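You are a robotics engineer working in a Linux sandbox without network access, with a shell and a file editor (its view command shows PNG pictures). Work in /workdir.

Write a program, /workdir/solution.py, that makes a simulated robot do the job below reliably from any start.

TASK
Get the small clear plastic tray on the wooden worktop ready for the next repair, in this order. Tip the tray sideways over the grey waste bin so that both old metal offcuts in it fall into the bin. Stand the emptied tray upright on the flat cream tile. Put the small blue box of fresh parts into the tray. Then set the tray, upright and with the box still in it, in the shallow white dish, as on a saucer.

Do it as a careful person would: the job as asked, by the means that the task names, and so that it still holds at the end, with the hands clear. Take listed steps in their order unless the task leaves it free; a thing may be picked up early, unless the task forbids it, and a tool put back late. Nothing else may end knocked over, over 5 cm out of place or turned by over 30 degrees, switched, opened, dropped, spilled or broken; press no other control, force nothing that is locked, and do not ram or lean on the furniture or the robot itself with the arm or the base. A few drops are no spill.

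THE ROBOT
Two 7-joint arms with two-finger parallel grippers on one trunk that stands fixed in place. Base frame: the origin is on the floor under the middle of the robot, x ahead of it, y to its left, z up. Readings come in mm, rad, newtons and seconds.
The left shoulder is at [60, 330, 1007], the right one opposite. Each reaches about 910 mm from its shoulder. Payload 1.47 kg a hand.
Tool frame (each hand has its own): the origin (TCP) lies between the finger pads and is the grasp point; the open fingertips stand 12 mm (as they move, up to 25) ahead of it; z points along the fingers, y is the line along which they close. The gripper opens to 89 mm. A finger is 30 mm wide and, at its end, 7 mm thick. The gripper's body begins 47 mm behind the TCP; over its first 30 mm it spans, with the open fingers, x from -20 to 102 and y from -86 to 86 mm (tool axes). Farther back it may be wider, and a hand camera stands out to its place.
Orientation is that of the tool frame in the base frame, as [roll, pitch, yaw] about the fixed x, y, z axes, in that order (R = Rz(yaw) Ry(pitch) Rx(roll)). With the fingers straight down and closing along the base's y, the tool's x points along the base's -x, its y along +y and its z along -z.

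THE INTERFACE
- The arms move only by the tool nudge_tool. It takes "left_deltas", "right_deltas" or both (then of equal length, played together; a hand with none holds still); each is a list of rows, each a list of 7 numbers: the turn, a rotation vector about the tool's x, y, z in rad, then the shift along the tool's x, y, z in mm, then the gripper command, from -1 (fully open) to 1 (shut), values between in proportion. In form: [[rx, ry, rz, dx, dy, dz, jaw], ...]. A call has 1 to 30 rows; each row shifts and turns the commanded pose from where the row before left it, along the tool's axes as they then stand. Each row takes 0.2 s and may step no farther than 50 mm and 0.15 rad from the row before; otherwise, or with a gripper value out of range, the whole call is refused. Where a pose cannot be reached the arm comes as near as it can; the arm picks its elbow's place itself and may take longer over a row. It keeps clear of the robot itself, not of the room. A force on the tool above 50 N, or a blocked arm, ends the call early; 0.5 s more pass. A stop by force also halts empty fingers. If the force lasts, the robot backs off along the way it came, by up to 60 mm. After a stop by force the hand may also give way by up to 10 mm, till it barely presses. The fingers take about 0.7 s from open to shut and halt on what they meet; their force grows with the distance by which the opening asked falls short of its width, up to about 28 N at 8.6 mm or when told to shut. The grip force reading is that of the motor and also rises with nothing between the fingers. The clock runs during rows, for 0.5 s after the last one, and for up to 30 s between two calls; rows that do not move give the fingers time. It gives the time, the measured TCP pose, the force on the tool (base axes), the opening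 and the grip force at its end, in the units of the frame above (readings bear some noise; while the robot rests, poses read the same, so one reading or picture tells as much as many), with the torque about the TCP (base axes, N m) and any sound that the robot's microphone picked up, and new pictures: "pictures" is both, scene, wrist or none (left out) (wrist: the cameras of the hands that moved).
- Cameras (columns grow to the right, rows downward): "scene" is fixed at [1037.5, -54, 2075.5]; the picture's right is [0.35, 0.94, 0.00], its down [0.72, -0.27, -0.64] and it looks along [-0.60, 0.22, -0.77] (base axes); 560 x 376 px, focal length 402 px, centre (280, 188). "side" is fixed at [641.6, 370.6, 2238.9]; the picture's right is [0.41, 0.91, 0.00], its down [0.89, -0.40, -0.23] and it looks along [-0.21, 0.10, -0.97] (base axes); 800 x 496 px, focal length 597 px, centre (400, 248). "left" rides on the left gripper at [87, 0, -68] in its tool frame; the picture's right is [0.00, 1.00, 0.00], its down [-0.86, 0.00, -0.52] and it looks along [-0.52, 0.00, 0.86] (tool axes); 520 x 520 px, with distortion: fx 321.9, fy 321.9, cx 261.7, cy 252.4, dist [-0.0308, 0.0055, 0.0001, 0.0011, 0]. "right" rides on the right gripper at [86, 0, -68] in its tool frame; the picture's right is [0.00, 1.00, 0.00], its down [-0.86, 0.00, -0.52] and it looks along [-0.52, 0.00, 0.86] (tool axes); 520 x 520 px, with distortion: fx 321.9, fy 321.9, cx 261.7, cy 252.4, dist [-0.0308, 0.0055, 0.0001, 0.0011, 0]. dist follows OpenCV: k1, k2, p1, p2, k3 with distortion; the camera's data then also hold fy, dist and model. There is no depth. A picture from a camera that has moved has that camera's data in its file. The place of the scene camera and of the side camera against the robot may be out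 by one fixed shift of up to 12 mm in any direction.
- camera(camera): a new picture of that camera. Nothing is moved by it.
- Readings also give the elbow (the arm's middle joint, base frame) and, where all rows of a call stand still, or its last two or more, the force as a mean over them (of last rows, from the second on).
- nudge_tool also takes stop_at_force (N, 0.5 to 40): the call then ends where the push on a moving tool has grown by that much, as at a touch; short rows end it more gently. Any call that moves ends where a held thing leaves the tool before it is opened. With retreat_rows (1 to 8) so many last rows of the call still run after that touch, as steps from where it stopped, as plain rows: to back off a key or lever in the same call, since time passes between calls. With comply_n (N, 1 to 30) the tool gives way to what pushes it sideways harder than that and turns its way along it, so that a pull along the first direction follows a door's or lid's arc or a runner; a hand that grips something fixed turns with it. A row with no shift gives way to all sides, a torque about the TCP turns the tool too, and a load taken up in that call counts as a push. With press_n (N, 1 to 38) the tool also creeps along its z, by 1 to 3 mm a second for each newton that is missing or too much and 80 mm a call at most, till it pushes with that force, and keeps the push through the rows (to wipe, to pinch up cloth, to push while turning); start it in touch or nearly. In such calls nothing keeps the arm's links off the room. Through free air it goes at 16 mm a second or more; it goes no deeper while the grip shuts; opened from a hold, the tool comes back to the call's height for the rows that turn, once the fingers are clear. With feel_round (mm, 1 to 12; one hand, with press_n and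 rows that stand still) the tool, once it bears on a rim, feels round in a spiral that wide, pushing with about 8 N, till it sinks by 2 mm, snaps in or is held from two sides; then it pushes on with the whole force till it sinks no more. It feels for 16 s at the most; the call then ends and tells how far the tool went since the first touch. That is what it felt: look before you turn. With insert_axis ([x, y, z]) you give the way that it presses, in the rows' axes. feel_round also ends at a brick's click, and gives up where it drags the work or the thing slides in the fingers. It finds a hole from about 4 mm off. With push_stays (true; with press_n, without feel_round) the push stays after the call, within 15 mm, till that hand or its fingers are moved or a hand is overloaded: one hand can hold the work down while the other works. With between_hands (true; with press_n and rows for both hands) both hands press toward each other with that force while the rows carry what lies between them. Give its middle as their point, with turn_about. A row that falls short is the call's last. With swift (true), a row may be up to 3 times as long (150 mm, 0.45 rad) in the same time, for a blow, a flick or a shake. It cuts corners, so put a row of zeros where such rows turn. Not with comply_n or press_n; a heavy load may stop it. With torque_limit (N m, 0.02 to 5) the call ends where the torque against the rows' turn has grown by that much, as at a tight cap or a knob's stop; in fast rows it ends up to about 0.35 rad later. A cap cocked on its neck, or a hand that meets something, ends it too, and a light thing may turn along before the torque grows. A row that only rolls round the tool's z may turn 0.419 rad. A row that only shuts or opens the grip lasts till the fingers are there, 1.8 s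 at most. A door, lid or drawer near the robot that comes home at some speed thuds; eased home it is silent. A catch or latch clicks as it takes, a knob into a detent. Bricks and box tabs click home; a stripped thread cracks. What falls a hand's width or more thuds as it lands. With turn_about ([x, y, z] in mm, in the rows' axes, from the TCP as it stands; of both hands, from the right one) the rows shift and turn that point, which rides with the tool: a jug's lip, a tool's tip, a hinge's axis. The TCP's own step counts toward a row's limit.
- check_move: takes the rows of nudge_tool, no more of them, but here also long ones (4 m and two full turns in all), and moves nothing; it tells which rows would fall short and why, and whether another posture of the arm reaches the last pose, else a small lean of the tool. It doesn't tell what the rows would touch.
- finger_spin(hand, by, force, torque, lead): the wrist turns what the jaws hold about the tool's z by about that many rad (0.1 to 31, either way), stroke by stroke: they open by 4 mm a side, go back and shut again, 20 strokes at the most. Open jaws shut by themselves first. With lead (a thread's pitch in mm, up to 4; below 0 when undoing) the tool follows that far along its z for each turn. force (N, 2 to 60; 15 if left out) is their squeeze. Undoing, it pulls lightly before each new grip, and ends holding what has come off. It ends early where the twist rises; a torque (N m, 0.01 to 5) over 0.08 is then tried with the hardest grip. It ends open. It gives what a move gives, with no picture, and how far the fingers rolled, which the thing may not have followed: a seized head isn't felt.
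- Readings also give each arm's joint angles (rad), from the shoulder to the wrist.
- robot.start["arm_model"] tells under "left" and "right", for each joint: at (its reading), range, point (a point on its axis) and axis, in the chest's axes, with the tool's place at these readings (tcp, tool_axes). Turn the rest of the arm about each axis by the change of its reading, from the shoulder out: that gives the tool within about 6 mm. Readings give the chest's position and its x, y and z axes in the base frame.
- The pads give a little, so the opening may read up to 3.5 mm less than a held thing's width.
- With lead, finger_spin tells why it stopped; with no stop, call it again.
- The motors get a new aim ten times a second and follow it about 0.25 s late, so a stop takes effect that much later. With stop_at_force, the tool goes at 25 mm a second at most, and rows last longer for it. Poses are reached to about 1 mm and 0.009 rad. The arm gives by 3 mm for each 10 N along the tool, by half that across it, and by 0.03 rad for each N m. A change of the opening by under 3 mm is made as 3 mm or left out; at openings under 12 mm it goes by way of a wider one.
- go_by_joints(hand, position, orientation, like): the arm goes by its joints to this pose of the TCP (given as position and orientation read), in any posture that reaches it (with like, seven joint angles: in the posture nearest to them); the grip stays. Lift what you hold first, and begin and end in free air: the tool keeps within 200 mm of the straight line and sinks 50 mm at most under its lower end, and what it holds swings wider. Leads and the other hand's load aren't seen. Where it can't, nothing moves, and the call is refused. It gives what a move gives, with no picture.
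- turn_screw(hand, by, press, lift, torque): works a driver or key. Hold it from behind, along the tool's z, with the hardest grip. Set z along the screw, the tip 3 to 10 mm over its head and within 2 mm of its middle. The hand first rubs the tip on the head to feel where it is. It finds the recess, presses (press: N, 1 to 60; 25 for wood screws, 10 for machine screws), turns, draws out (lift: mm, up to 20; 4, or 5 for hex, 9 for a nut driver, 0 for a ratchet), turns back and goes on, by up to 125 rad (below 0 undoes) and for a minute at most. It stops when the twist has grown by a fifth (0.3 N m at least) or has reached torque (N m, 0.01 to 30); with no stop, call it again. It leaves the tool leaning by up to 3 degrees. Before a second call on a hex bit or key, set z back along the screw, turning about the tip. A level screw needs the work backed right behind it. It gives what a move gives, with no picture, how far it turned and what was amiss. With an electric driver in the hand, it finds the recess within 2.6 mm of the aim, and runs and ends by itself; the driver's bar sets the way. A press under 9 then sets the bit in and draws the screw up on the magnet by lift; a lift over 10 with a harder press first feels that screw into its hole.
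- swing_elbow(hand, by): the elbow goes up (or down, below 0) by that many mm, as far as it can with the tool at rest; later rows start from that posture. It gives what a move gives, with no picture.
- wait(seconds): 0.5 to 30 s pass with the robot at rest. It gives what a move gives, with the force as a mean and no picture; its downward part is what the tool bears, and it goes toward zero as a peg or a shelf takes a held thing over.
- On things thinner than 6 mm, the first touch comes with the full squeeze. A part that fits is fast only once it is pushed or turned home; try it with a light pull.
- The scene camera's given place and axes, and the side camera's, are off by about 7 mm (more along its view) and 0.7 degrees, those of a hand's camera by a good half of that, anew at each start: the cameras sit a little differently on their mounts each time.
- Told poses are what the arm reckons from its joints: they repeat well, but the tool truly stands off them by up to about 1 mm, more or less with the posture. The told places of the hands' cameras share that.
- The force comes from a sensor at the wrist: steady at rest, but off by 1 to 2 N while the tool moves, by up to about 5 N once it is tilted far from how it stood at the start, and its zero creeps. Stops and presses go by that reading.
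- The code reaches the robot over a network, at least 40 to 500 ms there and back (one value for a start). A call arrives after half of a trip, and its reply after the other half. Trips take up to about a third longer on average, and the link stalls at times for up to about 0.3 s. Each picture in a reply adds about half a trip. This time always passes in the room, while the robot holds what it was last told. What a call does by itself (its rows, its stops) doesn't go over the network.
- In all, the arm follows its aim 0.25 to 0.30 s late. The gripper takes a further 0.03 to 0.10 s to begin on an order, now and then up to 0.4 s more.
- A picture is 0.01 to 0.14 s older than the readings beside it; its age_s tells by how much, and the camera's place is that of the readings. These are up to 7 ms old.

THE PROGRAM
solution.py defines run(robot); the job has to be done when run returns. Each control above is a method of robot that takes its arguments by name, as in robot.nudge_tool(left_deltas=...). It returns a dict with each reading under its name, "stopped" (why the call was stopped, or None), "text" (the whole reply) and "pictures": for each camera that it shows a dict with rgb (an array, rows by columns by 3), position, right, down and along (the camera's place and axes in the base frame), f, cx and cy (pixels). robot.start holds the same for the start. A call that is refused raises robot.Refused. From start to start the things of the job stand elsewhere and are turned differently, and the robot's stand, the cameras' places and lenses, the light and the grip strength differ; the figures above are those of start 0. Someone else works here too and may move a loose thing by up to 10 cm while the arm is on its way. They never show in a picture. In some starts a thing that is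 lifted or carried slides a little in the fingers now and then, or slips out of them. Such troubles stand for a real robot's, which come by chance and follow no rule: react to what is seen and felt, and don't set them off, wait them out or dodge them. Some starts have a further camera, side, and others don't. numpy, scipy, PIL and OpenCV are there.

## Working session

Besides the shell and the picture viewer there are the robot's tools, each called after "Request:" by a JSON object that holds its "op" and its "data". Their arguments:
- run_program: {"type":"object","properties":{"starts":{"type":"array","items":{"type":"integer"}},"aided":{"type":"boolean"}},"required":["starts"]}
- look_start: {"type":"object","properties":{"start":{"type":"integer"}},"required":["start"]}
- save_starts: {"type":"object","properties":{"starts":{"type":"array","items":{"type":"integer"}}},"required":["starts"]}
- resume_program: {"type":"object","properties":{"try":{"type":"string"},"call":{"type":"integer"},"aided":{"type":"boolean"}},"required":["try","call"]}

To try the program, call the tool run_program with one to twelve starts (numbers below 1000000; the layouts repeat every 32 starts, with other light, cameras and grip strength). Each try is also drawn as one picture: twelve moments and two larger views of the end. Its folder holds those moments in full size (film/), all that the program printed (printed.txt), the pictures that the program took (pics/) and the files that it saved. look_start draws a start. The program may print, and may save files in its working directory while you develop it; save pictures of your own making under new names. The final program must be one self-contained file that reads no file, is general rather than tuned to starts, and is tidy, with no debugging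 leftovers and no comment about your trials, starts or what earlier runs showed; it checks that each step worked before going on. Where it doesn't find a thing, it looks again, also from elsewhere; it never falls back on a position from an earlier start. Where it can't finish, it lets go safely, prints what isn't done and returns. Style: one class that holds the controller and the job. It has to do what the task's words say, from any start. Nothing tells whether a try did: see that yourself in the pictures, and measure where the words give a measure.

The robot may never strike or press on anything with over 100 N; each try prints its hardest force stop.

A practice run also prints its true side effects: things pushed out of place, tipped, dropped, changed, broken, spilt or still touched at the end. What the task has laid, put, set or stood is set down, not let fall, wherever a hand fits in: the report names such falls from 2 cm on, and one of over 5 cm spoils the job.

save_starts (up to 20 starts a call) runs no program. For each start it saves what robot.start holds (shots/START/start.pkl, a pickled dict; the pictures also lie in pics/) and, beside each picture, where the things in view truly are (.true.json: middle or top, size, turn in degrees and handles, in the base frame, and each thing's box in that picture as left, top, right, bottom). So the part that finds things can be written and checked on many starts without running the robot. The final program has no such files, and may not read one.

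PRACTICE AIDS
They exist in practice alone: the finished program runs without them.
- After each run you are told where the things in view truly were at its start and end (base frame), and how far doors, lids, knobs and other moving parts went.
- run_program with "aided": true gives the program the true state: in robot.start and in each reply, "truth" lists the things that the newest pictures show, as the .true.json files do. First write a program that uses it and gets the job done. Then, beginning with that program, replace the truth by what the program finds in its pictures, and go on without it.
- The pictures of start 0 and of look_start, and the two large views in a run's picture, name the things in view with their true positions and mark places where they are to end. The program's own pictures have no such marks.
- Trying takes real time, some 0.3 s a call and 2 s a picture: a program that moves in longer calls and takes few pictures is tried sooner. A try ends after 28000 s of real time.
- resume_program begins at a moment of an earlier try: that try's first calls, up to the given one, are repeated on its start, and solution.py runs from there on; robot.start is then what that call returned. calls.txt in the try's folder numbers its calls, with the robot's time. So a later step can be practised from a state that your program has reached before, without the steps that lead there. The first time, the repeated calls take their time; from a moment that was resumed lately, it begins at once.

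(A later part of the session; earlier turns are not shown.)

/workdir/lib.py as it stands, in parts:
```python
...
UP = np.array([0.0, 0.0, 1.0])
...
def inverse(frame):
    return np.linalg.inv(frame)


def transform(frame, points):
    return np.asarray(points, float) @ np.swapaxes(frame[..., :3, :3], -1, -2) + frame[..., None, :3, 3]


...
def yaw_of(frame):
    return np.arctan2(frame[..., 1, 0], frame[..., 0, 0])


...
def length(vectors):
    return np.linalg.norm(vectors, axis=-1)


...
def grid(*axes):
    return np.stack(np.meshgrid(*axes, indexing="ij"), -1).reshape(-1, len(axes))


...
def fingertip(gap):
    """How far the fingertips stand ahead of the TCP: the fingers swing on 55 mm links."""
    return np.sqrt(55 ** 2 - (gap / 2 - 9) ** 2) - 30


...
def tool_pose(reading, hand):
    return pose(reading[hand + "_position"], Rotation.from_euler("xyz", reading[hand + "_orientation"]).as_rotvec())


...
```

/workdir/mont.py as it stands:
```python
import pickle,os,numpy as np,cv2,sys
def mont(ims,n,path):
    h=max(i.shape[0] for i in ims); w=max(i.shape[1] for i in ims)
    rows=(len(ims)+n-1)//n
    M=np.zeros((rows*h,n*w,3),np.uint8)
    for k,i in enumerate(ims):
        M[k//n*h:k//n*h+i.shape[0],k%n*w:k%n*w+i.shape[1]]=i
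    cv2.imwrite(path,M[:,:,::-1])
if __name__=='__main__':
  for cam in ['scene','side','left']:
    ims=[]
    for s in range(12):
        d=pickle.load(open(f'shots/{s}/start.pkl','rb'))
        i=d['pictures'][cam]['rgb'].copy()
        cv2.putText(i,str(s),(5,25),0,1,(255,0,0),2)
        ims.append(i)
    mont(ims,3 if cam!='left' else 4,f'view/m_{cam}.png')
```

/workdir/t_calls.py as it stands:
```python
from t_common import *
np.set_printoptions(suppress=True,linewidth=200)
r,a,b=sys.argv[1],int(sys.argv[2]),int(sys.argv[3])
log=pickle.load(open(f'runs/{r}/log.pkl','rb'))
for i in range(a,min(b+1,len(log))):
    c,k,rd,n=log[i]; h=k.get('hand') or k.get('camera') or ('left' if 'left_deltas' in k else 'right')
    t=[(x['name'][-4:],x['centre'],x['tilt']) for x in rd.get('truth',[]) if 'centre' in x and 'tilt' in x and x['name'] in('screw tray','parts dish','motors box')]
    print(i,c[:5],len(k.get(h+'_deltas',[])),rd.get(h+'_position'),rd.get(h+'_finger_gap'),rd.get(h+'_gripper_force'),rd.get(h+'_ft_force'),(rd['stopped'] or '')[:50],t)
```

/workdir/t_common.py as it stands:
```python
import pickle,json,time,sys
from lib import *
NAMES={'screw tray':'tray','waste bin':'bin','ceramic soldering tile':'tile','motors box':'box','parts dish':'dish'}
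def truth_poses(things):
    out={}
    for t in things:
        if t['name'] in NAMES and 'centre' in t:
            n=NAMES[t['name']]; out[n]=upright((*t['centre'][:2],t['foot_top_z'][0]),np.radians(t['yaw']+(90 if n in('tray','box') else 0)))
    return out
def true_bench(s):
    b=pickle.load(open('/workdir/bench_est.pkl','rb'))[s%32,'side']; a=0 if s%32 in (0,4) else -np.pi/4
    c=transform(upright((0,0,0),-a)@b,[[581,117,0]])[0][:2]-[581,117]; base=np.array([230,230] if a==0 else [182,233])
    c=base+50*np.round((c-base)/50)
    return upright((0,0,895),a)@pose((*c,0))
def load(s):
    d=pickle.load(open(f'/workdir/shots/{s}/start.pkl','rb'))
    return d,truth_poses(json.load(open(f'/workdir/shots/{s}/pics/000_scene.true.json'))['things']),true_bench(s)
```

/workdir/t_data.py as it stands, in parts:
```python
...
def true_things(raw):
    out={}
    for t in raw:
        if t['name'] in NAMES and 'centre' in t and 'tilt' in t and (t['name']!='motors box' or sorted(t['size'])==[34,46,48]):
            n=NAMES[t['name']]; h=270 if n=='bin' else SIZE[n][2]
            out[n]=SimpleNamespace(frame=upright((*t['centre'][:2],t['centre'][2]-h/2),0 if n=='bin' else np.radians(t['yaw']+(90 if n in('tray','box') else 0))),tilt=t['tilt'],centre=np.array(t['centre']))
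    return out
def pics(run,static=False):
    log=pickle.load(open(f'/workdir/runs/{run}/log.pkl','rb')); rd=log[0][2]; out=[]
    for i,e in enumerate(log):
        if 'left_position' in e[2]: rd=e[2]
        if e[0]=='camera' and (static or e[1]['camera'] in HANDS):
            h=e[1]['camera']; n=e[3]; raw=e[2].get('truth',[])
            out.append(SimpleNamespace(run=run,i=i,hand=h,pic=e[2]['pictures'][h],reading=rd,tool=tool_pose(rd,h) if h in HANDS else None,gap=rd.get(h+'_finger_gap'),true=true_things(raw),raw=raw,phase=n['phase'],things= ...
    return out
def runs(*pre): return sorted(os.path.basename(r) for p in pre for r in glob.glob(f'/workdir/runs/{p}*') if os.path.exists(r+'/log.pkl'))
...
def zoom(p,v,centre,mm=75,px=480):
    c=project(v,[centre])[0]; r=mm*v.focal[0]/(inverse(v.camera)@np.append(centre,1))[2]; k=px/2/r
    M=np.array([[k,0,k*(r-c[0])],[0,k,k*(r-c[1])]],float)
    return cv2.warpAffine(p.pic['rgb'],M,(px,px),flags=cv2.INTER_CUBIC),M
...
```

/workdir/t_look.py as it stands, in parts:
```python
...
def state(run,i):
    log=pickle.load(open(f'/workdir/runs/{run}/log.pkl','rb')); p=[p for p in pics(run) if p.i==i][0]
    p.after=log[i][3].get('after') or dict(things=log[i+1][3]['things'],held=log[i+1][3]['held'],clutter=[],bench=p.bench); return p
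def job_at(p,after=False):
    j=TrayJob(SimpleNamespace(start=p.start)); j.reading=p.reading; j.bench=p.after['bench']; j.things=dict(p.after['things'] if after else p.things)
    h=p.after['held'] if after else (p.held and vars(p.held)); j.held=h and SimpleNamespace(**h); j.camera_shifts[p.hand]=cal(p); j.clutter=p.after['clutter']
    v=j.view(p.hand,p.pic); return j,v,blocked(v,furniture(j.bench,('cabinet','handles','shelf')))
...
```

View /workdir/view/m.png

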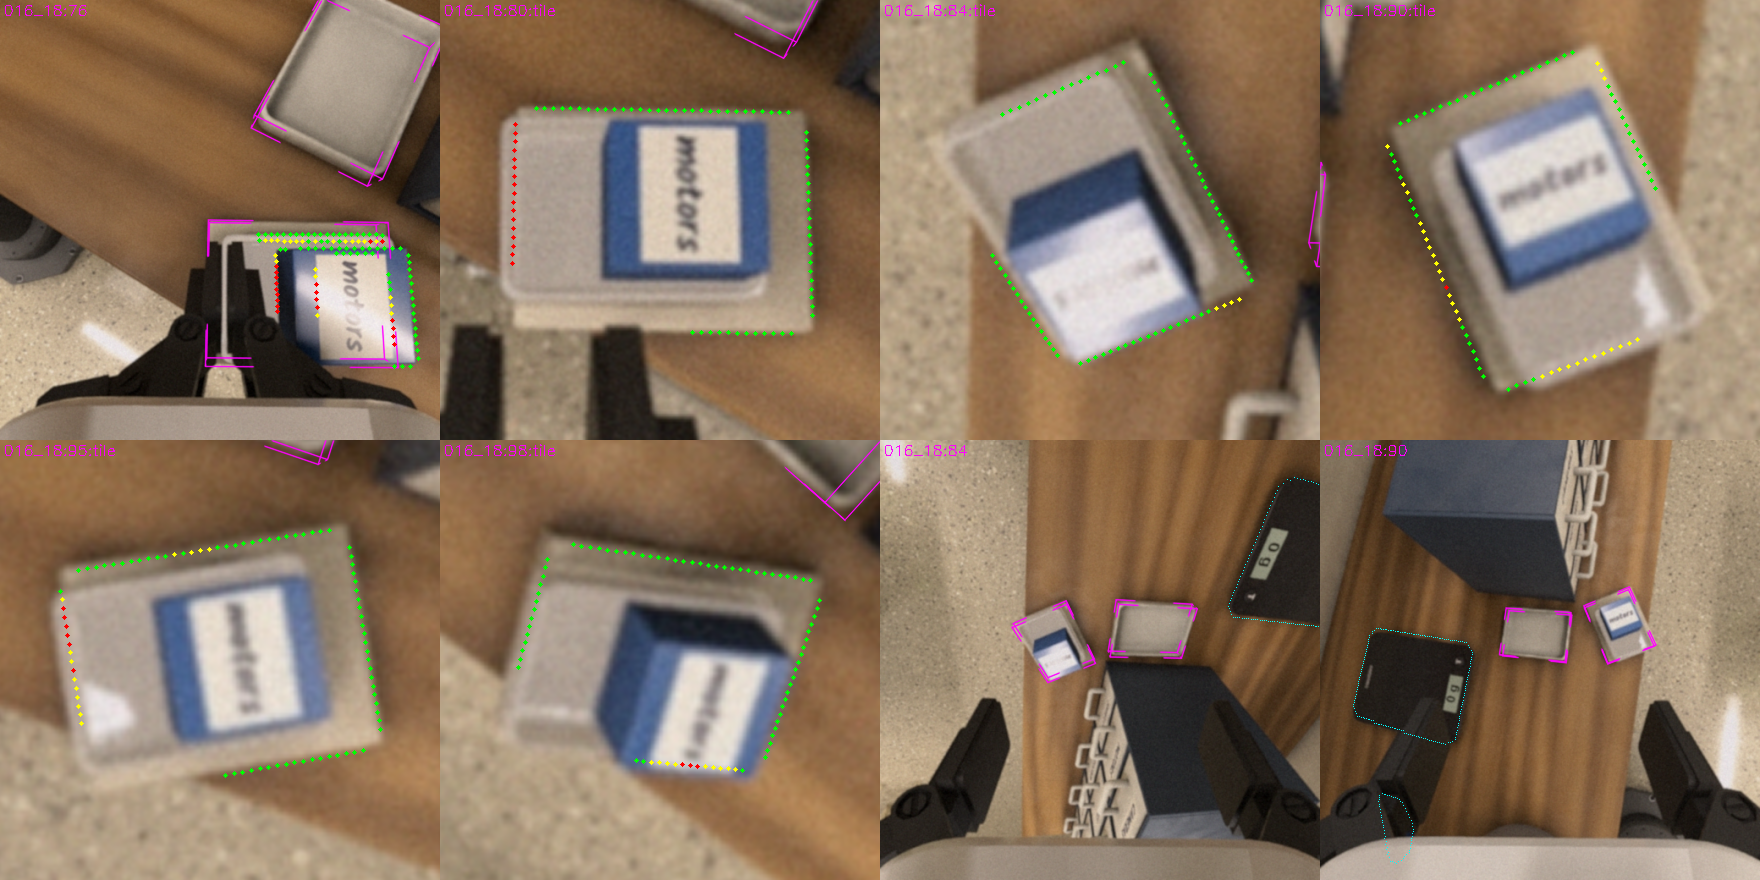

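```bash
cd /workdir && export OMP_NUM_THREADS=1 OPENBLAS_NUM_THREADS=1 && grep -l LOST runs/*/dev.txt; grep -B3 -A1 LOST runs/01[2-6]*/dev.txt | cut -c1-220; cat t_slides.py
```

```text
runs/012_start2/dev.txt
runs/012_start6/dev.txt
runs/015_start21/dev.txt
runs/015_start27/dev.txt
runs/016_start18/dev.txt
runs/016_start2/dev.txt
runs/012_start2/dev.txt-[18]   pour c3.9 tray at [-14.  10.  92.] down in tray [-0.33 -0.71  0.62] tool z [0.99 0.15 0.02]
runs/012_start2/dev.txt-[18] pour
runs/012_start2/dev.txt-[21]   held tray d [-149.6  332.7  359.3] dyaw -58 tilt 0 vs 0 gap 0.0
runs/012_start2/dev.txt:[21] LOST tray
runs/012_start2/dev.txt-[24] dish cost 1.5 None
--
runs/012_start6/dev.txt-[51]   held tray d [2.3 0.8 8.5] dyaw -0 tilt 5 vs 0 gap 59.9
runs/012_start6/dev.txt-[51] set_down
runs/012_start6/dev.txt-[52]   nudge r n23 t85.5 p[623.6, -259.6, 1135.6] gap 0.0 gf 18.5 F[0.1, -0.3, 0.6] stopped in row 20 (right hand): the held thing left the tool; the commanded pose is now the measured one heard: 
runs/012_start6/dev.txt:[52] LOST tray
runs/012_start6/dev.txt-[53]   nudge r n2 t87.1 p[623.7, -259.9, 1135.3] gap 69.1 gf 0.1 F[-0.1, -0.1, 1.1]  heard: thud, thud
--
runs/015_start21/dev.txt-[23]   nudge r n10 t43.2 p[456.2, 146.3, 1257.2] gap 2.8 gf 24.7 F[0.0, -0.2, -0.3]  heard: thud, thud
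runs/015_start21/dev.txt-[25]   SLID tray [-154.6 -126.5  230.4] in thing [-127.4  109.3 -254.5] t47.5 since grip 18.6 z1261 n18
runs/015_start21/dev.txt-[25]   nudge r n18 t47.5 p[552.4, 82.4, 1261.1] gap 0.0 gf 22.8 F[0.1, -0.3, -0.1] stopped in row 14 (right hand): the held thing left the tool; the commanded pose is now the measured one heard: 
runs/015_start21/dev.txt:[25] LOST tray
runs/015_start21/dev.txt-[27] NOT EMPTY False 3 1
--
runs/015_start21/dev.txt-[46] MOVED dish [780.0, -143.0, 973.0] y163 -> [676.0, -62.0, 895.0] y-167 set_down
runs/015_start21/dev.txt-[47]   SLID tray [229.2 -12.7 134.5] in thing [260.7  14.9  51.1] t97.6 since grip 5.1 z970 n6
runs/015_start21/dev.txt-[47]   nudge r n6 t97.6 p[679.5, -89.8, 970.4] gap 0.0 gf 22.9 F[0.5, -0.5, 0.0] stopped in row 6 (right hand): the held thing left the tool; the commanded pose is now the measured one
runs/015_start21/dev.txt:[47] LOST tray
runs/015_start21/dev.txt-[50]   look JUMP dish [808.7, -111.0, 895.0] y-22 -> [675.5, -66.2, 895.0] y13
--
runs/015_start21/dev.txt-[115] MOVED dish [676.0, -62.0, 895.0] y-167 -> [684.0, -85.0, 895.0] y170 pick_up
runs/015_start21/dev.txt-[117]   grip tray gap 3.1 off [-0.9 -4.1 -0.1] 0 bias [-0. -0.  0.] 0 depth 12.7
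runs/015_start21/dev.txt-[118]   nudge r n7 t254.4 p[630.6, -77.6, 973.3] gap 0.0 gf 20.8 F[0.0, 0.0, 0.0] stopped in row 5 (right hand): the held thing left the tool; the commanded pose is now the measured one
runs/015_start21/dev.txt:[118] LOST tray
runs/015_start21/dev.txt-[120]   look FORGOT dish
--
runs/015_start27/dev.txt-[84]   look slid tray [0.  6.3 2. ] 1deg depth 9.2
runs/015_start27/dev.txt-[84] set_down
runs/015_start27/dev.txt-[85]   SLID tray [-44.1  19.2  58.5] in thing [ 19.2   4.4 -73.1] t159.9 since grip 3.5 z1003 n4
runs/015_start27/dev.txt:[85] LOST tray
runs/015_start27/dev.txt-[88]   look found tray [726.9, -130.9, 895.0] y-45; found box [722.7, -124.8, 899.0] y-45
--
runs/015_start27/dev.txt-[170] pick_up
runs/015_start27/dev.txt-[179]   grip tray gap 2.8 off [-0.2  0.7 -0.4] 0 bias [0. 0. 0.] 0 depth 12.9
runs/015_start27/dev.txt-[180]   nudge r n7 t308.5 p[717.4, -116.9, 986.3] gap 0.0 gf 16.5 F[0.2, 0.2, 0.2] stopped in row 7 (right hand): the held thing left the tool; the commanded pose is now the measured one
runs/015_start27/dev.txt:[180] LOST tray
runs/015_start27/dev.txt-[184]   look found tray [696.1, -96.9, 895.0] y-40; found box [684.6, -84.3, 895.0] y-40
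--
runs/016_start18/dev.txt-[66] pick_up
runs/016_start18/dev.txt-[76]   grip tray gap 2.9 off [-0.3  0.1 -0.2] 0 bias [0. 0. 0.] 0 depth 12.7
runs/016_start18/dev.txt-[77]   nudge r n6 t141.5 p[673.0, -316.1, 1004.3] gap 0.0 gf 16.7 F[0.8, 0.2, -0.1] stopped in row 6 (right hand): the held thing left the tool; the commanded pose is now the measured one
runs/016_start18/dev.txt:[77] LOST tray
runs/016_start18/dev.txt-[141] END ['put the box into the tray', 'set the tray in the dish'] 255.5
--
runs/016_start2/dev.txt-[72] pick_up
runs/016_start2/dev.txt-[85]   grip tray gap 2.7 off [-0.1  0.7 -0.6] 0 bias [-0.   0.1 -1.4] 0 depth 13.1
runs/016_start2/dev.txt-[86]   nudge r n6 t150.9 p[783.2, -343.8, 1004.4] gap 0.0 gf 21.3 F[0.5, 0.1, -0.1] stopped in row 6 (right hand): the held thing left the tool; the commanded pose is now the measured one
runs/016_start2/dev.txt:[86] LOST tray
runs/016_start2/dev.txt-[89]   look found tray [796.8, -323.3, 907.0] y-116; found box [801.2, -313.8, 911.0] y-116
from t_data import *
for r in runs(*sys.argv[1:]):
    log=pickle.load(open(f'runs/{r}/log.pkl','rb')); rd=log[0][2]; out=[]; cur=None
    for i,e in enumerate(log):
        if 'left_position' in e[2]: rd=e[2]
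        h=e[3] and e[3]['held']
        if not h: cur=None; continue
        t=true_things(e[2].get('truth',[])).get(h['name']); T=tool_pose(rd,h['hand']); gap=rd[h['hand']+'_finger_gap']
        if cur is None: cur=dict(t=rd['time_s'],c=None,d=0,p=T[:3,3]); out.append('|'+h['name'][0]+('+' if h['load'] is not None else '')+('p' if h['width']<6 else ''))
        cur['d']+=length(T[:3,3]-cur['p']); cur['p']=T[:3,3]
        if gap>h['gap']+3: continue
        if gap<max(h['gap']-20,.7): out.append(f"LOST@{rd['time_s']-cur['t']:.0f}s,{cur['d']:.0f}mm,z{T[2,3]-895:.0f}"); continue
        if not t: continue
        c=transform(inverse(T),[t.centre])[0]
        if cur['c'] is not None and length(c-cur['c'])>3.6: out.append(f"{length(c-cur['c']):.0f}@{rd['time_s']-cur['t']:.0f}s,{cur['d']:.0f}mm,z{T[2,3]-895:.0f}")
        cur['c']=c
    if any('@' in o for o in out): print(r[1:].replace('start',''),*out[:14])
print(len(runs(*sys.argv[1:])),'runs')
```

```bash
cd /workdir && export OMP_NUM_THREADS=1 OPENBLAS_NUM_THREADS=1 && python t_slides.py 012 013 014 015 016; cat t_data.py
```

```text
12_2 |tp LOST@3s,131mm,z221 LOST@9s,512mm,z342 LOST@9s,512mm,z342 LOST@9s,512mm,z342 |t 7@15s,570mm,z351 7@25s,648mm,z335 |b |t+p
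12_5 |t 5@34s,1018mm,z86 |b |t+
12_6 |dp |t 8@23s,560mm,z341 LOST@29s,958mm,z241
13_12 |tp 6@13s,563mm,z398 6@23s,766mm,z347 7@31s,1265mm,z179 7@33s,1362mm,z94 |b 4@3s,104mm,z180 |t+p
13_13 |t 5@28s,1093mm,z119 |b |t+
13_6 |dp |t |b |t+ 5@4s,162mm,z75
14_18 |t 8@12s,548mm,z346 |b |t+p
15_21 |tp 6@10s,461mm,z328 LOST@21s,745mm,z366 |tp 63@2s,62mm,z101 159@5s,109mm,z116 LOST@7s,243mm,z75 |tp LOST@2s,42mm,z78
15_24 |t 4@15s,559mm,z361 5@24s,664mm,z329 |b |t+
15_27 |t 7@17s,562mm,z412 |b |t+p LOST@7s,189mm,z108 |t+p |t+p LOST@3s,58mm,z91 |t |t+p
15_28 |t |b |t+p 5@8s,135mm,z108
16_12 |tp 6@17s,692mm,z372 6@22s,838mm,z366 4@25s,1145mm,z313 |b |t+p
16_18 |t 4@8s,299mm,z319 |b |t+p LOST@4s,64mm,z109
16_2 |tp 5@36s,1610mm,z49 |b |t+p LOST@4s,64mm,z109 |t+p
16_21 |tp 7@18s,749mm,z333 4@24s,1206mm,z89 |b 4@5s,277mm,z108 |t+p
16_27 |t 5@8s,332mm,z346 4@17s,573mm,z412 |b |t+p
16_6 |dp |t 6@10s,545mm,z319 |b |t+
40 runs
from t_common import *
import glob,os
np.set_printoptions(suppress=True,linewidth=200,precision=2)
def true_things(raw):
    out={}
    for t in raw:
        if t['name'] in NAMES and 'centre' in t and 'tilt' in t and (t['name']!='motors box' or sorted(t['size'])==[34,46,48]):
            n=NAMES[t['name']]; h=270 if n=='bin' else SIZE[n][2]
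            out[n]=SimpleNamespace(frame=upright((*t['centre'][:2],t['centre'][2]-h/2),0 if n=='bin' else np.radians(t['yaw']+(90 if n in('tray','box') else 0))),tilt=t['tilt'],centre=np.array(t['centre']))
    return out
def pics(run,static=False):
    log=pickle.load(open(f'/workdir/runs/{run}/log.pkl','rb')); rd=log[0][2]; out=[]
    for i,e in enumerate(log):
        if 'left_position' in e[2]: rd=e[2]
        if e[0]=='camera' and (static or e[1]['camera'] in HANDS):
            h=e[1]['camera']; n=e[3]; raw=e[2].get('truth',[])
            out.append(SimpleNamespace(run=run,i=i,hand=h,pic=e[2]['pictures'][h],reading=rd,tool=tool_pose(rd,h) if h in HANDS else None,gap=rd.get(h+'_finger_gap'),true=true_things(raw),raw=raw,phase=n['phase'],things=n['things'],held=n['held'] and SimpleNamespace(**n['held']),bench=n['bench'],emptied=n['emptied'],start=log[0][2]))
    return out
def runs(*pre): return sorted(os.path.basename(r) for p in pre for r in glob.glob(f'/workdir/runs/{p}*') if os.path.exists(r+'/log.pkl'))
def crop(p,centre,r=110,k=2):
    v=make_view(p.pic); c=project(v,[centre])[0]
    M=np.array([[k,0,k*(r-c[0])],[0,k,k*(r-c[1])]],float)
    return cv2.warpAffine(p.pic['rgb'],M,(2*r*k,2*r*k),flags=cv2.INTER_CUBIC),M
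_cal={}
def cal(p):
    if (p.run,p.hand) not in _cal: _cal[p.run,p.hand]=camera_shift(make_view(p.start['pictures'][p.hand]),tool_pose(p.start,p.hand),p.start[p.hand+'_finger_gap'])
    return _cal[p.run,p.hand]
def view_of(p):
    v=make_view(p.pic); v.camera=shifted(v.camera,p.tool[:3,:3]@cal(p)); v.blockers=hand_solids(p.tool,p.gap); return v
def draw_box(im,M,v,F,size,col=(255,0,0)):
    x,y,z=size; P=grid((-x/2,x/2),(-y/2,y/2),(0,z)); q=project(v,transform(F,P))@M[:,:2].T+M[:,2]
    for i in range(8):
        for j in (1,2,4):
            if not i&j:
                a,b=q[i],q[i|j]
                for t0,t1 in ((0,.25),(.75,1)): cv2.line(im,tuple((16*(a+(b-a)*t0)).round().astype(int).tolist()),tuple((16*(a+(b-a)*t1)).round().astype(int).tolist()),col,1,cv2.LINE_AA,4)
def zoom(p,v,centre,mm=75,px=480):
    c=project(v,[centre])[0]; r=mm*v.focal[0]/(inverse(v.camera)@np.append(centre,1))[2]; k=px/2/r
    M=np.array([[k,0,k*(r-c[0])],[0,k,k*(r-c[1])]],float)
    return cv2.warpAffine(p.pic['rgb'],M,(px,px),flags=cv2.INTER_CUBIC),M
def draw_edges(im,M,groups):
    for g in groups:
        if not len(g.points): continue
        q=project(g.view,g.points)@M[:,:2].T+M[:,2]
        for a,r in zip(q,edge_rates([g])[0]): cv2.circle(im,tuple(a.round().astype(int).tolist()),2,(0,255,0) if r>.5 else (255,255,0) if r>.2 else (255,0,0),-1)
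def scene_of(p):
    T={n:t.frame for n,t in p.true.items()}; allT={**p.things,**T}
    if p.held:
        allT[p.held.name]=p.tool@inverse(p.held.grip)
        if p.held.load is not None: allT['box']=allT['tray']@p.held.load
    return T,allT
def full_view(p,n,allT):
    v=view_of(p); v.bench=p.bench
    return blocked(v,[thing_solid(m,f) for m,f in allT.items() if m!=n]+furniture(p.bench,['cabinet','shelf','handles']))
```

```bash
cd /workdir && export OMP_NUM_THREADS=1 OPENBLAS_NUM_THREADS=1 && python - <<'E'
from t_data import *
for r in ('016_start21','016_start12'):
    for p in pics(r):
        if 26<p.i<105 and (r=='016_start21' or 27<p.i<80):
            t=p.true.get('tray'); log=None
            print(r[-2:],p.i,p.hand[0],p.phase,p.held and p.held.name, 'tray' in p.things and (p.things['tray'][:3,3].round(1),round(np.degrees(yaw_of(p.things['tray'])))), t and (t.frame[:3,3],round(np.degrees(yaw_of(t.frame))),t.tilt))
E
```

```text
21 28 r set_down tray (array([ 598.7, -160.4,  985.7]), 8) (array([ 597., -161.,  986.]), 8, 8)
21 30 r set_down tray (array([ 678.3, -197.1,  949.3]), 8) (array([ 677., -197.,  945.]), 8, 2)
21 37 r after None (array([ 679.7, -196.7,  907. ]), 8) (array([ 679., -196.,  907.]), 8, 0)
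21 41 r look_around None (array([ 679.5, -197.3,  907. ]), 8) (array([ 679., -196.,  907.]), 8, 0)
21 44 r look_around None (array([ 678.1, -199.6,  907. ]), 8) (array([ 679., -196.,  907.]), 8, 0)
21 48 r look_around None (array([ 676.6, -200.7,  907. ]), 8) (array([ 679., -196.,  907.]), 8, 0)
21 52 r look_around None (array([ 675.8, -199.6,  907. ]), 8) (array([ 679., -196.,  907.]), 8, 0)
21 61 l look_around None (array([ 676.2, -199.7,  907. ]), 8) (array([ 679., -196.,  907.]), 8, 0)
21 71 r look_around None (array([ 677. , -197.7,  907. ]), 8) (array([ 679., -196.,  907.]), 8, 0)
21 81 l look_around None (array([ 677.4, -199.9,  907. ]), 8) (array([ 679., -196.,  907.]), 8, 0)
21 90 r look_around None (array([ 677.4, -199.9,  907. ]), 8) (array([ 679., -196.,  907.]), 8, 0)
21 98 l look_around None (array([ 677.4, -199.9,  907. ]), 8) (array([ 679., -196.,  907.]), 8, 0)
21 102 l look_around None (array([ 677.4, -199.9,  907. ]), 8) (array([ 679., -196.,  907.]), 8, 0)
12 29 r set_down tray (array([ 730.9, -226. ,  960.3]), -17) (array([ 731., -230.,  962.]), 163, 6)
12 31 r set_down tray (array([ 719.3, -169. ,  949.4]), -17) (array([ 720., -173.,  949.]), 163, 2)
12 37 r after None (array([ 719.4, -168.5,  907. ]), -17) (array([ 719., -172.,  907.]), 163, 0)
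12 42 r look_around None (array([ 718. , -168.6,  907. ]), -17) (array([ 719., -172.,  907.]), 163, 0)
12 45 r look_around None (array([ 717.3, -169.4,  907. ]), -17) (array([ 719., -172.,  907.]), 163, 0)
12 49 r pick_up None (array([ 717.1, -168.7,  907. ]), -16) (array([ 719., -172.,  907.]), 163, 0)
12 51 r pick_up None (array([ 717.8, -169.3,  907. ]), -16) (array([ 719., -172.,  907.]), 163, 0)
12 55 r pick_up box (array([ 717.8, -169.3,  907. ]), -16) (array([ 719., -172.,  907.]), 163, 0)
12 57 r after box (array([ 717.8, -169.3,  907. ]), -16) (array([ 719., -172.,  907.]), 163, 0)
12 59 r set_down box (array([ 717.8, -169.3,  907. ]), -16) (array([ 719., -172.,  907.]), 163, 0)
12 61 r set_down box (array([ 717.8, -169.3,  907. ]), -16) (array([ 719., -172.,  907.]), 163, 0)
12 63 r set_down box (array([ 718.7, -168.7,  907. ]), -16) (array([ 719., -172.,  907.]), 163, 0)
12 69 r after None (array([ 718.8, -168.3,  907. ]), -16) (array([ 724., -173.,  907.]), 163, 0)
12 73 r pick_up None (array([ 717.2, -168.4,  907. ]), -16) (array([ 724., -173.,  907.]), 163, 0)
12 75 r pick_up None (array([ 717.4, -168.3,  907. ]), -17) (array([ 724., -173.,  907.]), 163, 0)
```

```bash
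cd /workdir && export OMP_NUM_THREADS=1 OPENBLAS_NUM_THREADS=1 && python t_look.py 016_21:37:tray 016_21:41:tray 016_21:48:tray 016_21:71:tray 016_12:63:tray 016_12:69:tray 016_12:73:tray 016_12:75:tray
```

```text
(no output)
```

View /workdir/view/m.png

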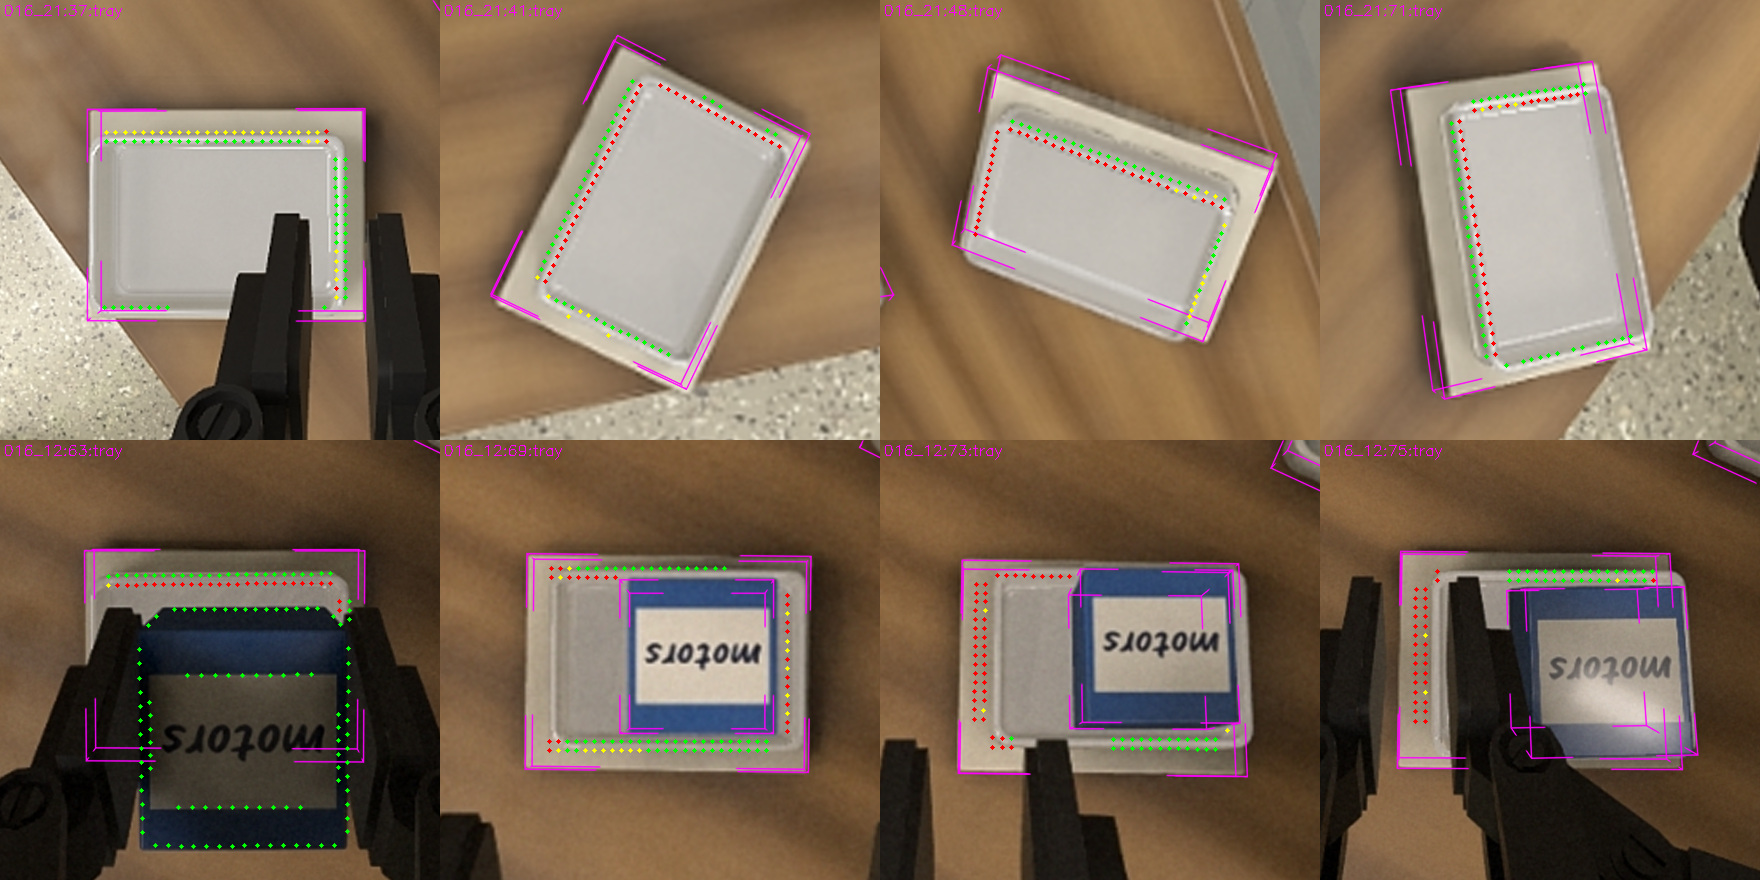

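```bash
cd /workdir && export OMP_NUM_THREADS=1 OPENBLAS_NUM_THREADS=1 && cat > t_tint.py <<'E'
from t_look import *
ims=[];px=330
for a in sys.argv[1:]:
    r,i=a.split(':'); p=state(r.replace('_','_start'),int(i)); j,v0,v=job_at(p,True)
    F=p.true['tray'].frame
    im,M=zoom(p,v,F[:3,3]+9*UP,75,px)
    t=cv2.warpAffine(v.maps[...,0],M,(px,px),flags=cv2.INTER_LINEAR)
    c=cv2.applyColorMap(np.clip((t+0.85)/0.85*255,0,255).astype(np.uint8),cv2.COLORMAP_TURBO)[...,::-1].copy()
    cv2.putText(im,a,(3,15),0,.5,(255,0,255),1); ims.append(np.vstack([im,c]))
mont(ims,min(len(ims),6),'view/m.png')
E
python t_tint.py 016_21:37 016_21:48 016_21:71 016_12:69 016_12:75 016_18:80 016_18:95 016_2:89 016_0:70 016_6:136 016_12:98 016_1:125 2>&1 | tail -3
```

```text
    log=pickle.load(open(f'/workdir/runs/{run}/log.pkl','rb')); p=[p for p in pics(run) if p.i==i][0]
                                                                  ~~~~~~~~~~~~~~~~~~~~~~~~~~~~~~~~^^^
IndexError: list index out of range
```

```bash
cd /workdir && export OMP_NUM_THREADS=1 OPENBLAS_NUM_THREADS=1 && sed -i 's/p=\[p for p in pics(run) if p.i==i\]\[0\]/p=[p for p in pics(run) if p.i<=i][-1]; i=p.i/' t_look.py && python t_tint.py 016_21:37 016_21:48 016_21:71 016_12:69 016_12:75 016_18:80 016_18:95 016_2:89 016_0:70 016_6:136 016_12:98 016_1:125 2>&1 | tail -3
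```

```text
(no output)
```

View /workdir/view/m.png

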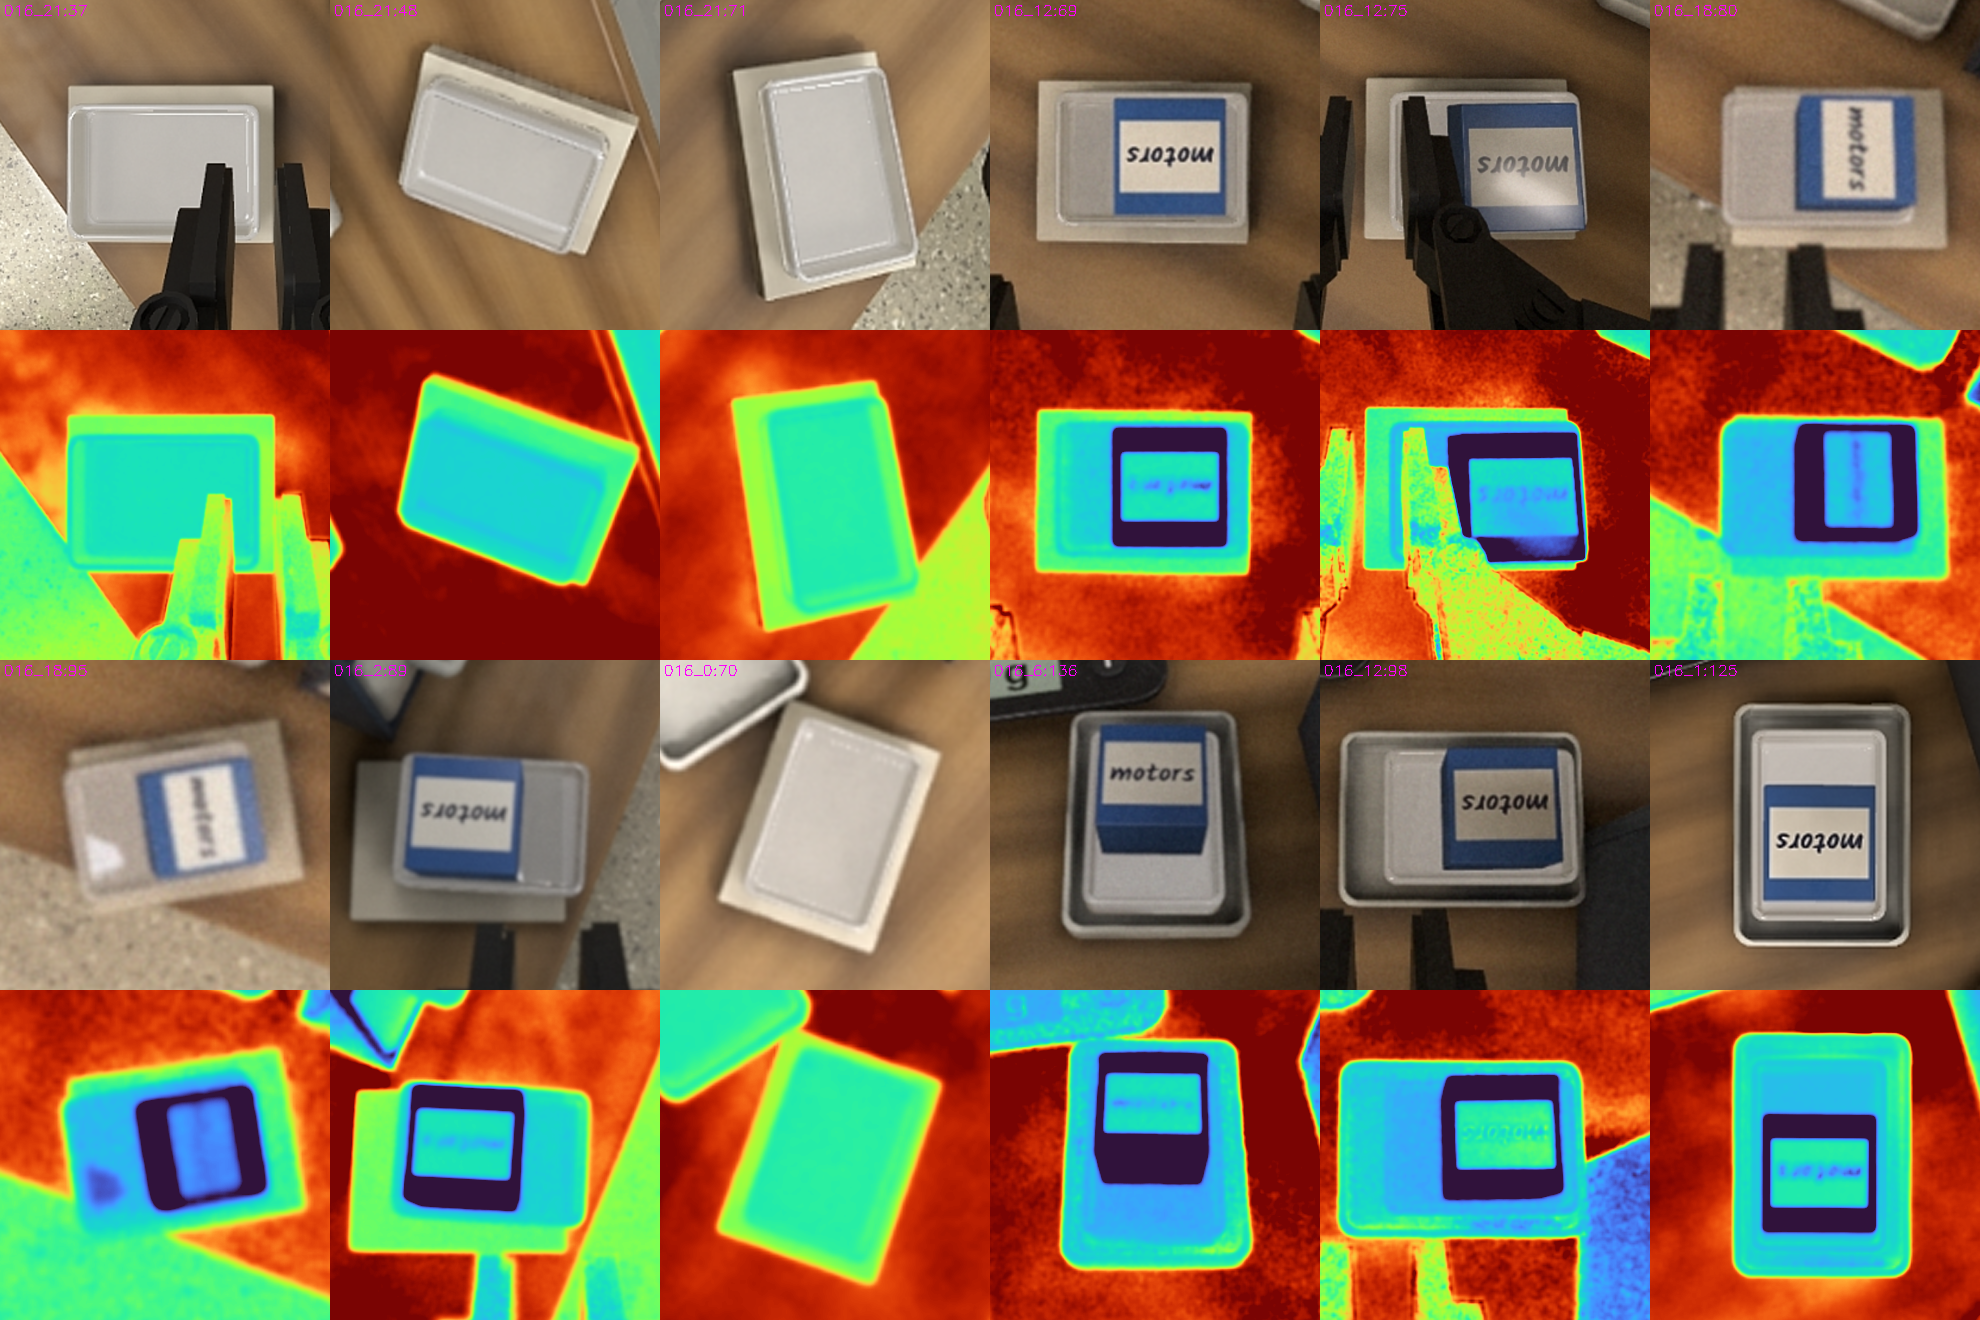

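```bash
cd /workdir && export OMP_NUM_THREADS=1 OPENBLAS_NUM_THREADS=1 && python t_calls.py 016_start12 61 68 | cut -c1-200; cat t_host.py; python - <<'E'
from t_data import *
# tray push at box release, in all runs
for r in runs('013','014','015','016'):
    log=pickle.load(open(f'runs/{r}/log.pkl','rb')); out=[]
    for i in range(2,len(log)-1):
        h=log[i][3]['held']
        if h and h['name']=='box' and not log[i+1][3]['held']:
            tr=[true_things(log[k][2].get('truth',[])) for k in (i-4,i,i+1,i+2)]
            if all('tray' in t and 'box' in t for t in tr):
                T=tool_pose(log[i][2] if 'left_position' in log[i][2] else log[i-1][2],h['hand']); F=tr[0]['tray'].frame
                loc=inverse(F)@T; tip=transform(loc,grid((-15,15),[0],[fingertip(45)]))[:,2].min()
                out.append(f"push {[round(length(t['tray'].centre-tr[0]['tray'].centre)) for t in tr[1:]]} tip {tip:.1f} box {(inverse(F)@tr[1]['box'].frame)[:2,3].round()} close {abs(loc[0,1]):.1f} stop {bool(log[i][2]['stopped'])}")
    print(r[1:].replace('start',''),*out)
E
```

```text
61 camer 0 None None None None  [('tray', [719.0, -172.0, 916.0], 0), (' box', [730.0, -176.0, 977.0], 0), ('dish', [877.0, -124.0, 903.0], 0)]
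62 nudge 2 [727.7, -167.5, 999.0] 44.8 27.7 [-0.1, 0.0, -0.2]  [('tray', [719.0, -172.0, 916.0], 0), (' box', [727.0, -174.0, 971.0], 0), ('dish', [877.0, -124.0, 903.0], 0)]
63 camer 0 None None None None  [('tray', [719.0, -172.0, 916.0], 0), (' box', [728.0, -174.0, 971.0], 0), ('dish', [877.0, -124.0, 903.0], 0)]
64 nudge 6 [728.9, -166.4, 976.4] 44.8 27.3 [-0.1, 0.3, 0.2]  [('tray', [719.0, -172.0, 916.0], 0), (' box', [729.0, -173.0, 949.0], 1), ('dish', [877.0, -124.0, 903.0], 0)]
65 nudge 13 [729.0, -167.6, 955.9] 44.8 27.5 [-0.2, 0.0, 2.7]  [('tray', [719.0, -172.0, 916.0], 0), (' box', [729.0, -174.0, 928.0], 1), ('dish', [877.0, -124.0, 903.0], 0)]
66 nudge 2 [728.7, -167.6, 953.4] 55.5 0.1 [0.0, 0.0, -0.1]  [('tray', [724.0, -173.0, 916.0], 0), (' box', [732.0, -175.0, 928.0], 0), ('dish', [877.0, -124.0, 903.0], 0)]
67 nudge 6 [728.2, -167.7, 995.8] 55.9 0.0 [0.0, 0.2, 0.0]  [('tray', [724.0, -173.0, 916.0], 0), (' box', [732.0, -175.0, 928.0], 0), ('dish', [877.0, -124.0, 903.0], 0)]
68 nudge 5 [713.0, -221.5, 1089.8] 55.9 0.1 [-0.1, -0.2, -0.3]  [('tray', [724.0, -173.0, 916.0], 0), (' box', [732.0, -175.0, 928.0], 0), ('dish', [877.0, -124.0, 903.0], 0)]
from t_look import *
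from multiprocessing import Pool
import lib
def one(r):
    rows=[]; log=pickle.load(open(f'/workdir/runs/{r}/log.pkl','rb'))
    for p in pics(r):
        p.after=log[p.i][3].get('after')
        if not p.after or p.held or p.i>150: continue
        j,_,v=job_at(p,True); T=dict(j.things)
        for n,h in (('tray','tile'),('tray','dish'),('box','tray')):
            if h not in T or h not in p.true or length(T[h][:3,3]-p.true[h].frame[:3,3])>8 or length(T[h][:3,3]-v.camera[:3,3])>500: continue
            there=n in T and n in p.true and lies_in({n:p.true[n].frame,h:p.true[h].frame},n,h)
            j.things={k:f for k,f in T.items() if k!=n and (k!='box' or n!='tray' or there)}; w=j.view_of(v,n,h); f=find_on_host(w,n,h,T[h]@seat(h))
            if f is None:
                if there: s=fit_thing(w,n,T[n],3); rows.append((n,h,'miss',s.mean,s.worst,s.inner,s.share,s.sides,r,p.i))
                continue
            s=sighting(w,n,f); g=thing_edges(w,n,f); inner=edge_rates(g[1:],width=1.)
            ok=there and length(f[:3,3]-p.true[n].frame[:3,3])<8
            rows.append((n,h,'ok' if ok else 'off' if there else 'none',s.mean,s.worst,inner.mean() if inner.size else 0,s.share,s.sides,r,p.i))
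    return rows
if __name__=='__main__':
    rows=sum(Pool(2).map(one,runs('015_start1','015_start2','014_start18','014_start19')),[]); pickle.dump(rows,open('rows4.pkl','wb'))
    for k in sorted({w[:3] for w in rows}):
        a=np.array([w[3:8] for w in rows if w[:3]==k]); q=[0,10,50] if k[2]=='ok' else [50,90,100]
        print(k,len(a),*[f'{t} {np.percentile(c,q)}' for t,c in (('mean',a[:,0]),('worst',a[:,1]),('inner',a[:,2]),('m+i',a[:,0]+a[:,2]),('share',a[:,3]))])
13_0 push [0, 0, 0] tip 22.0 box [11. -0.] close 0.0 stop False
13_10 push [0, 0, 0] tip 21.0 box [10. -1.] close 1.0 stop False
13_11 push [0, 0, 0] tip 20.5 box [9. 0.] close 1.0 stop False
13_12 push [1, 1, 1] tip 27.5 box [-13.   0.] close 0.0 stop False
13_13 push [0, 0, 0] tip 21.9 box [-10.  -0.] close 1.0 stop False
13_2 push [0, 0, 0] tip 21.4 box [-9. -1.] close 0.0 stop False
13_5 push [0, 0, 0] tip 20.1 box [-1. -0.] close 1.0 stop False
13_6 push [1, 1, 1] tip 22.5 box [-10.   0.] close 0.0 stop False
13_7 push [0, 0, 0] tip 21.2 box [ 1. -1.] close 0.0 stop False
13_9 push [0, 0, 0] tip 21.0 box [10.  1.] close 1.0 stop False
14_14 push [0, 0, 0] tip 23.2 box [11. -0.] close 1.0 stop False
14_15 push [0, 0, 0] tip 5.6 box [242.  58.] close 0.0 stop False
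14_16 push [0, 0, 0] tip 23.7 box [-9. -2.] close 1.0 stop False
14_17 push [0, 0, 0] tip 21.7 box [ 9. -0.] close 1.0 stop False
14_18 push [0, 0, 0] tip 21.8 box [-12.   1.] close 1.0 stop False
14_19 push [1, 1, 1] tip 19.0 box [ 8. -2.] close 0.0 stop False
15_15 push [0, 0, 0] tip 5.4 box [239.  11.] close 0.2 stop False push [0, 0, 0] tip 22.9 box [-11.   1.] close 0.0 stop False
15_20 push [1, 1, 1] tip 20.8 box [-9. -0.] close 0.0 stop False
15_21
15_22 push [0, 0, 0] tip 21.3 box [8. 0.] close 0.0 stop False
15_23 push [0, 0, 0] tip 21.0 box [11. -0.] close 0.0 stop False
15_24 push [0, 0, 0] tip 22.2 box [9. 1.] close 0.0 stop False
15_26 push [0, 0, 0] tip 20.4 box [ 7. -1.] close 0.0 stop False
15_27 push [0, 0, 0] tip 22.3 box [ 9. -0.] close 1.0 stop False
15_28 push [0, 0, 0] tip 21.7 box [ 9. -1.] close 1.0 stop False
15_29 push [0, 0, 0] tip 20.2 box [-10.   1.] close 0.0 stop False
16_0 push [0, 0, 0] tip 20.2 box [-0. -1.] close 0.0 stop True
16_1 push [1, 1, 1] tip 20.2 box [-10.  -0.] close 1.0 stop True
16_12 push [0, 5, 5] tip 21.2 box [-10.  -1.] close 1.0 stop False
16_18 push [1, 1, 1] tip 24.1 box [-11.   0.] close 1.0 stop True
16_2 push [0, 0, 0] tip 20.6 box [9. 1.] close 1.0 stop False
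16_21 push [0, 1, 1] tip 24.5 box [ 9. -0.] close 1.0 stop True
16_27 push [0, 0, 0] tip 22.5 box [10.  1.] close 1.0 stop True
16_6 push [0, 0, 0] tip 20.8 box [8. 2.] close 0.0 stop True
```

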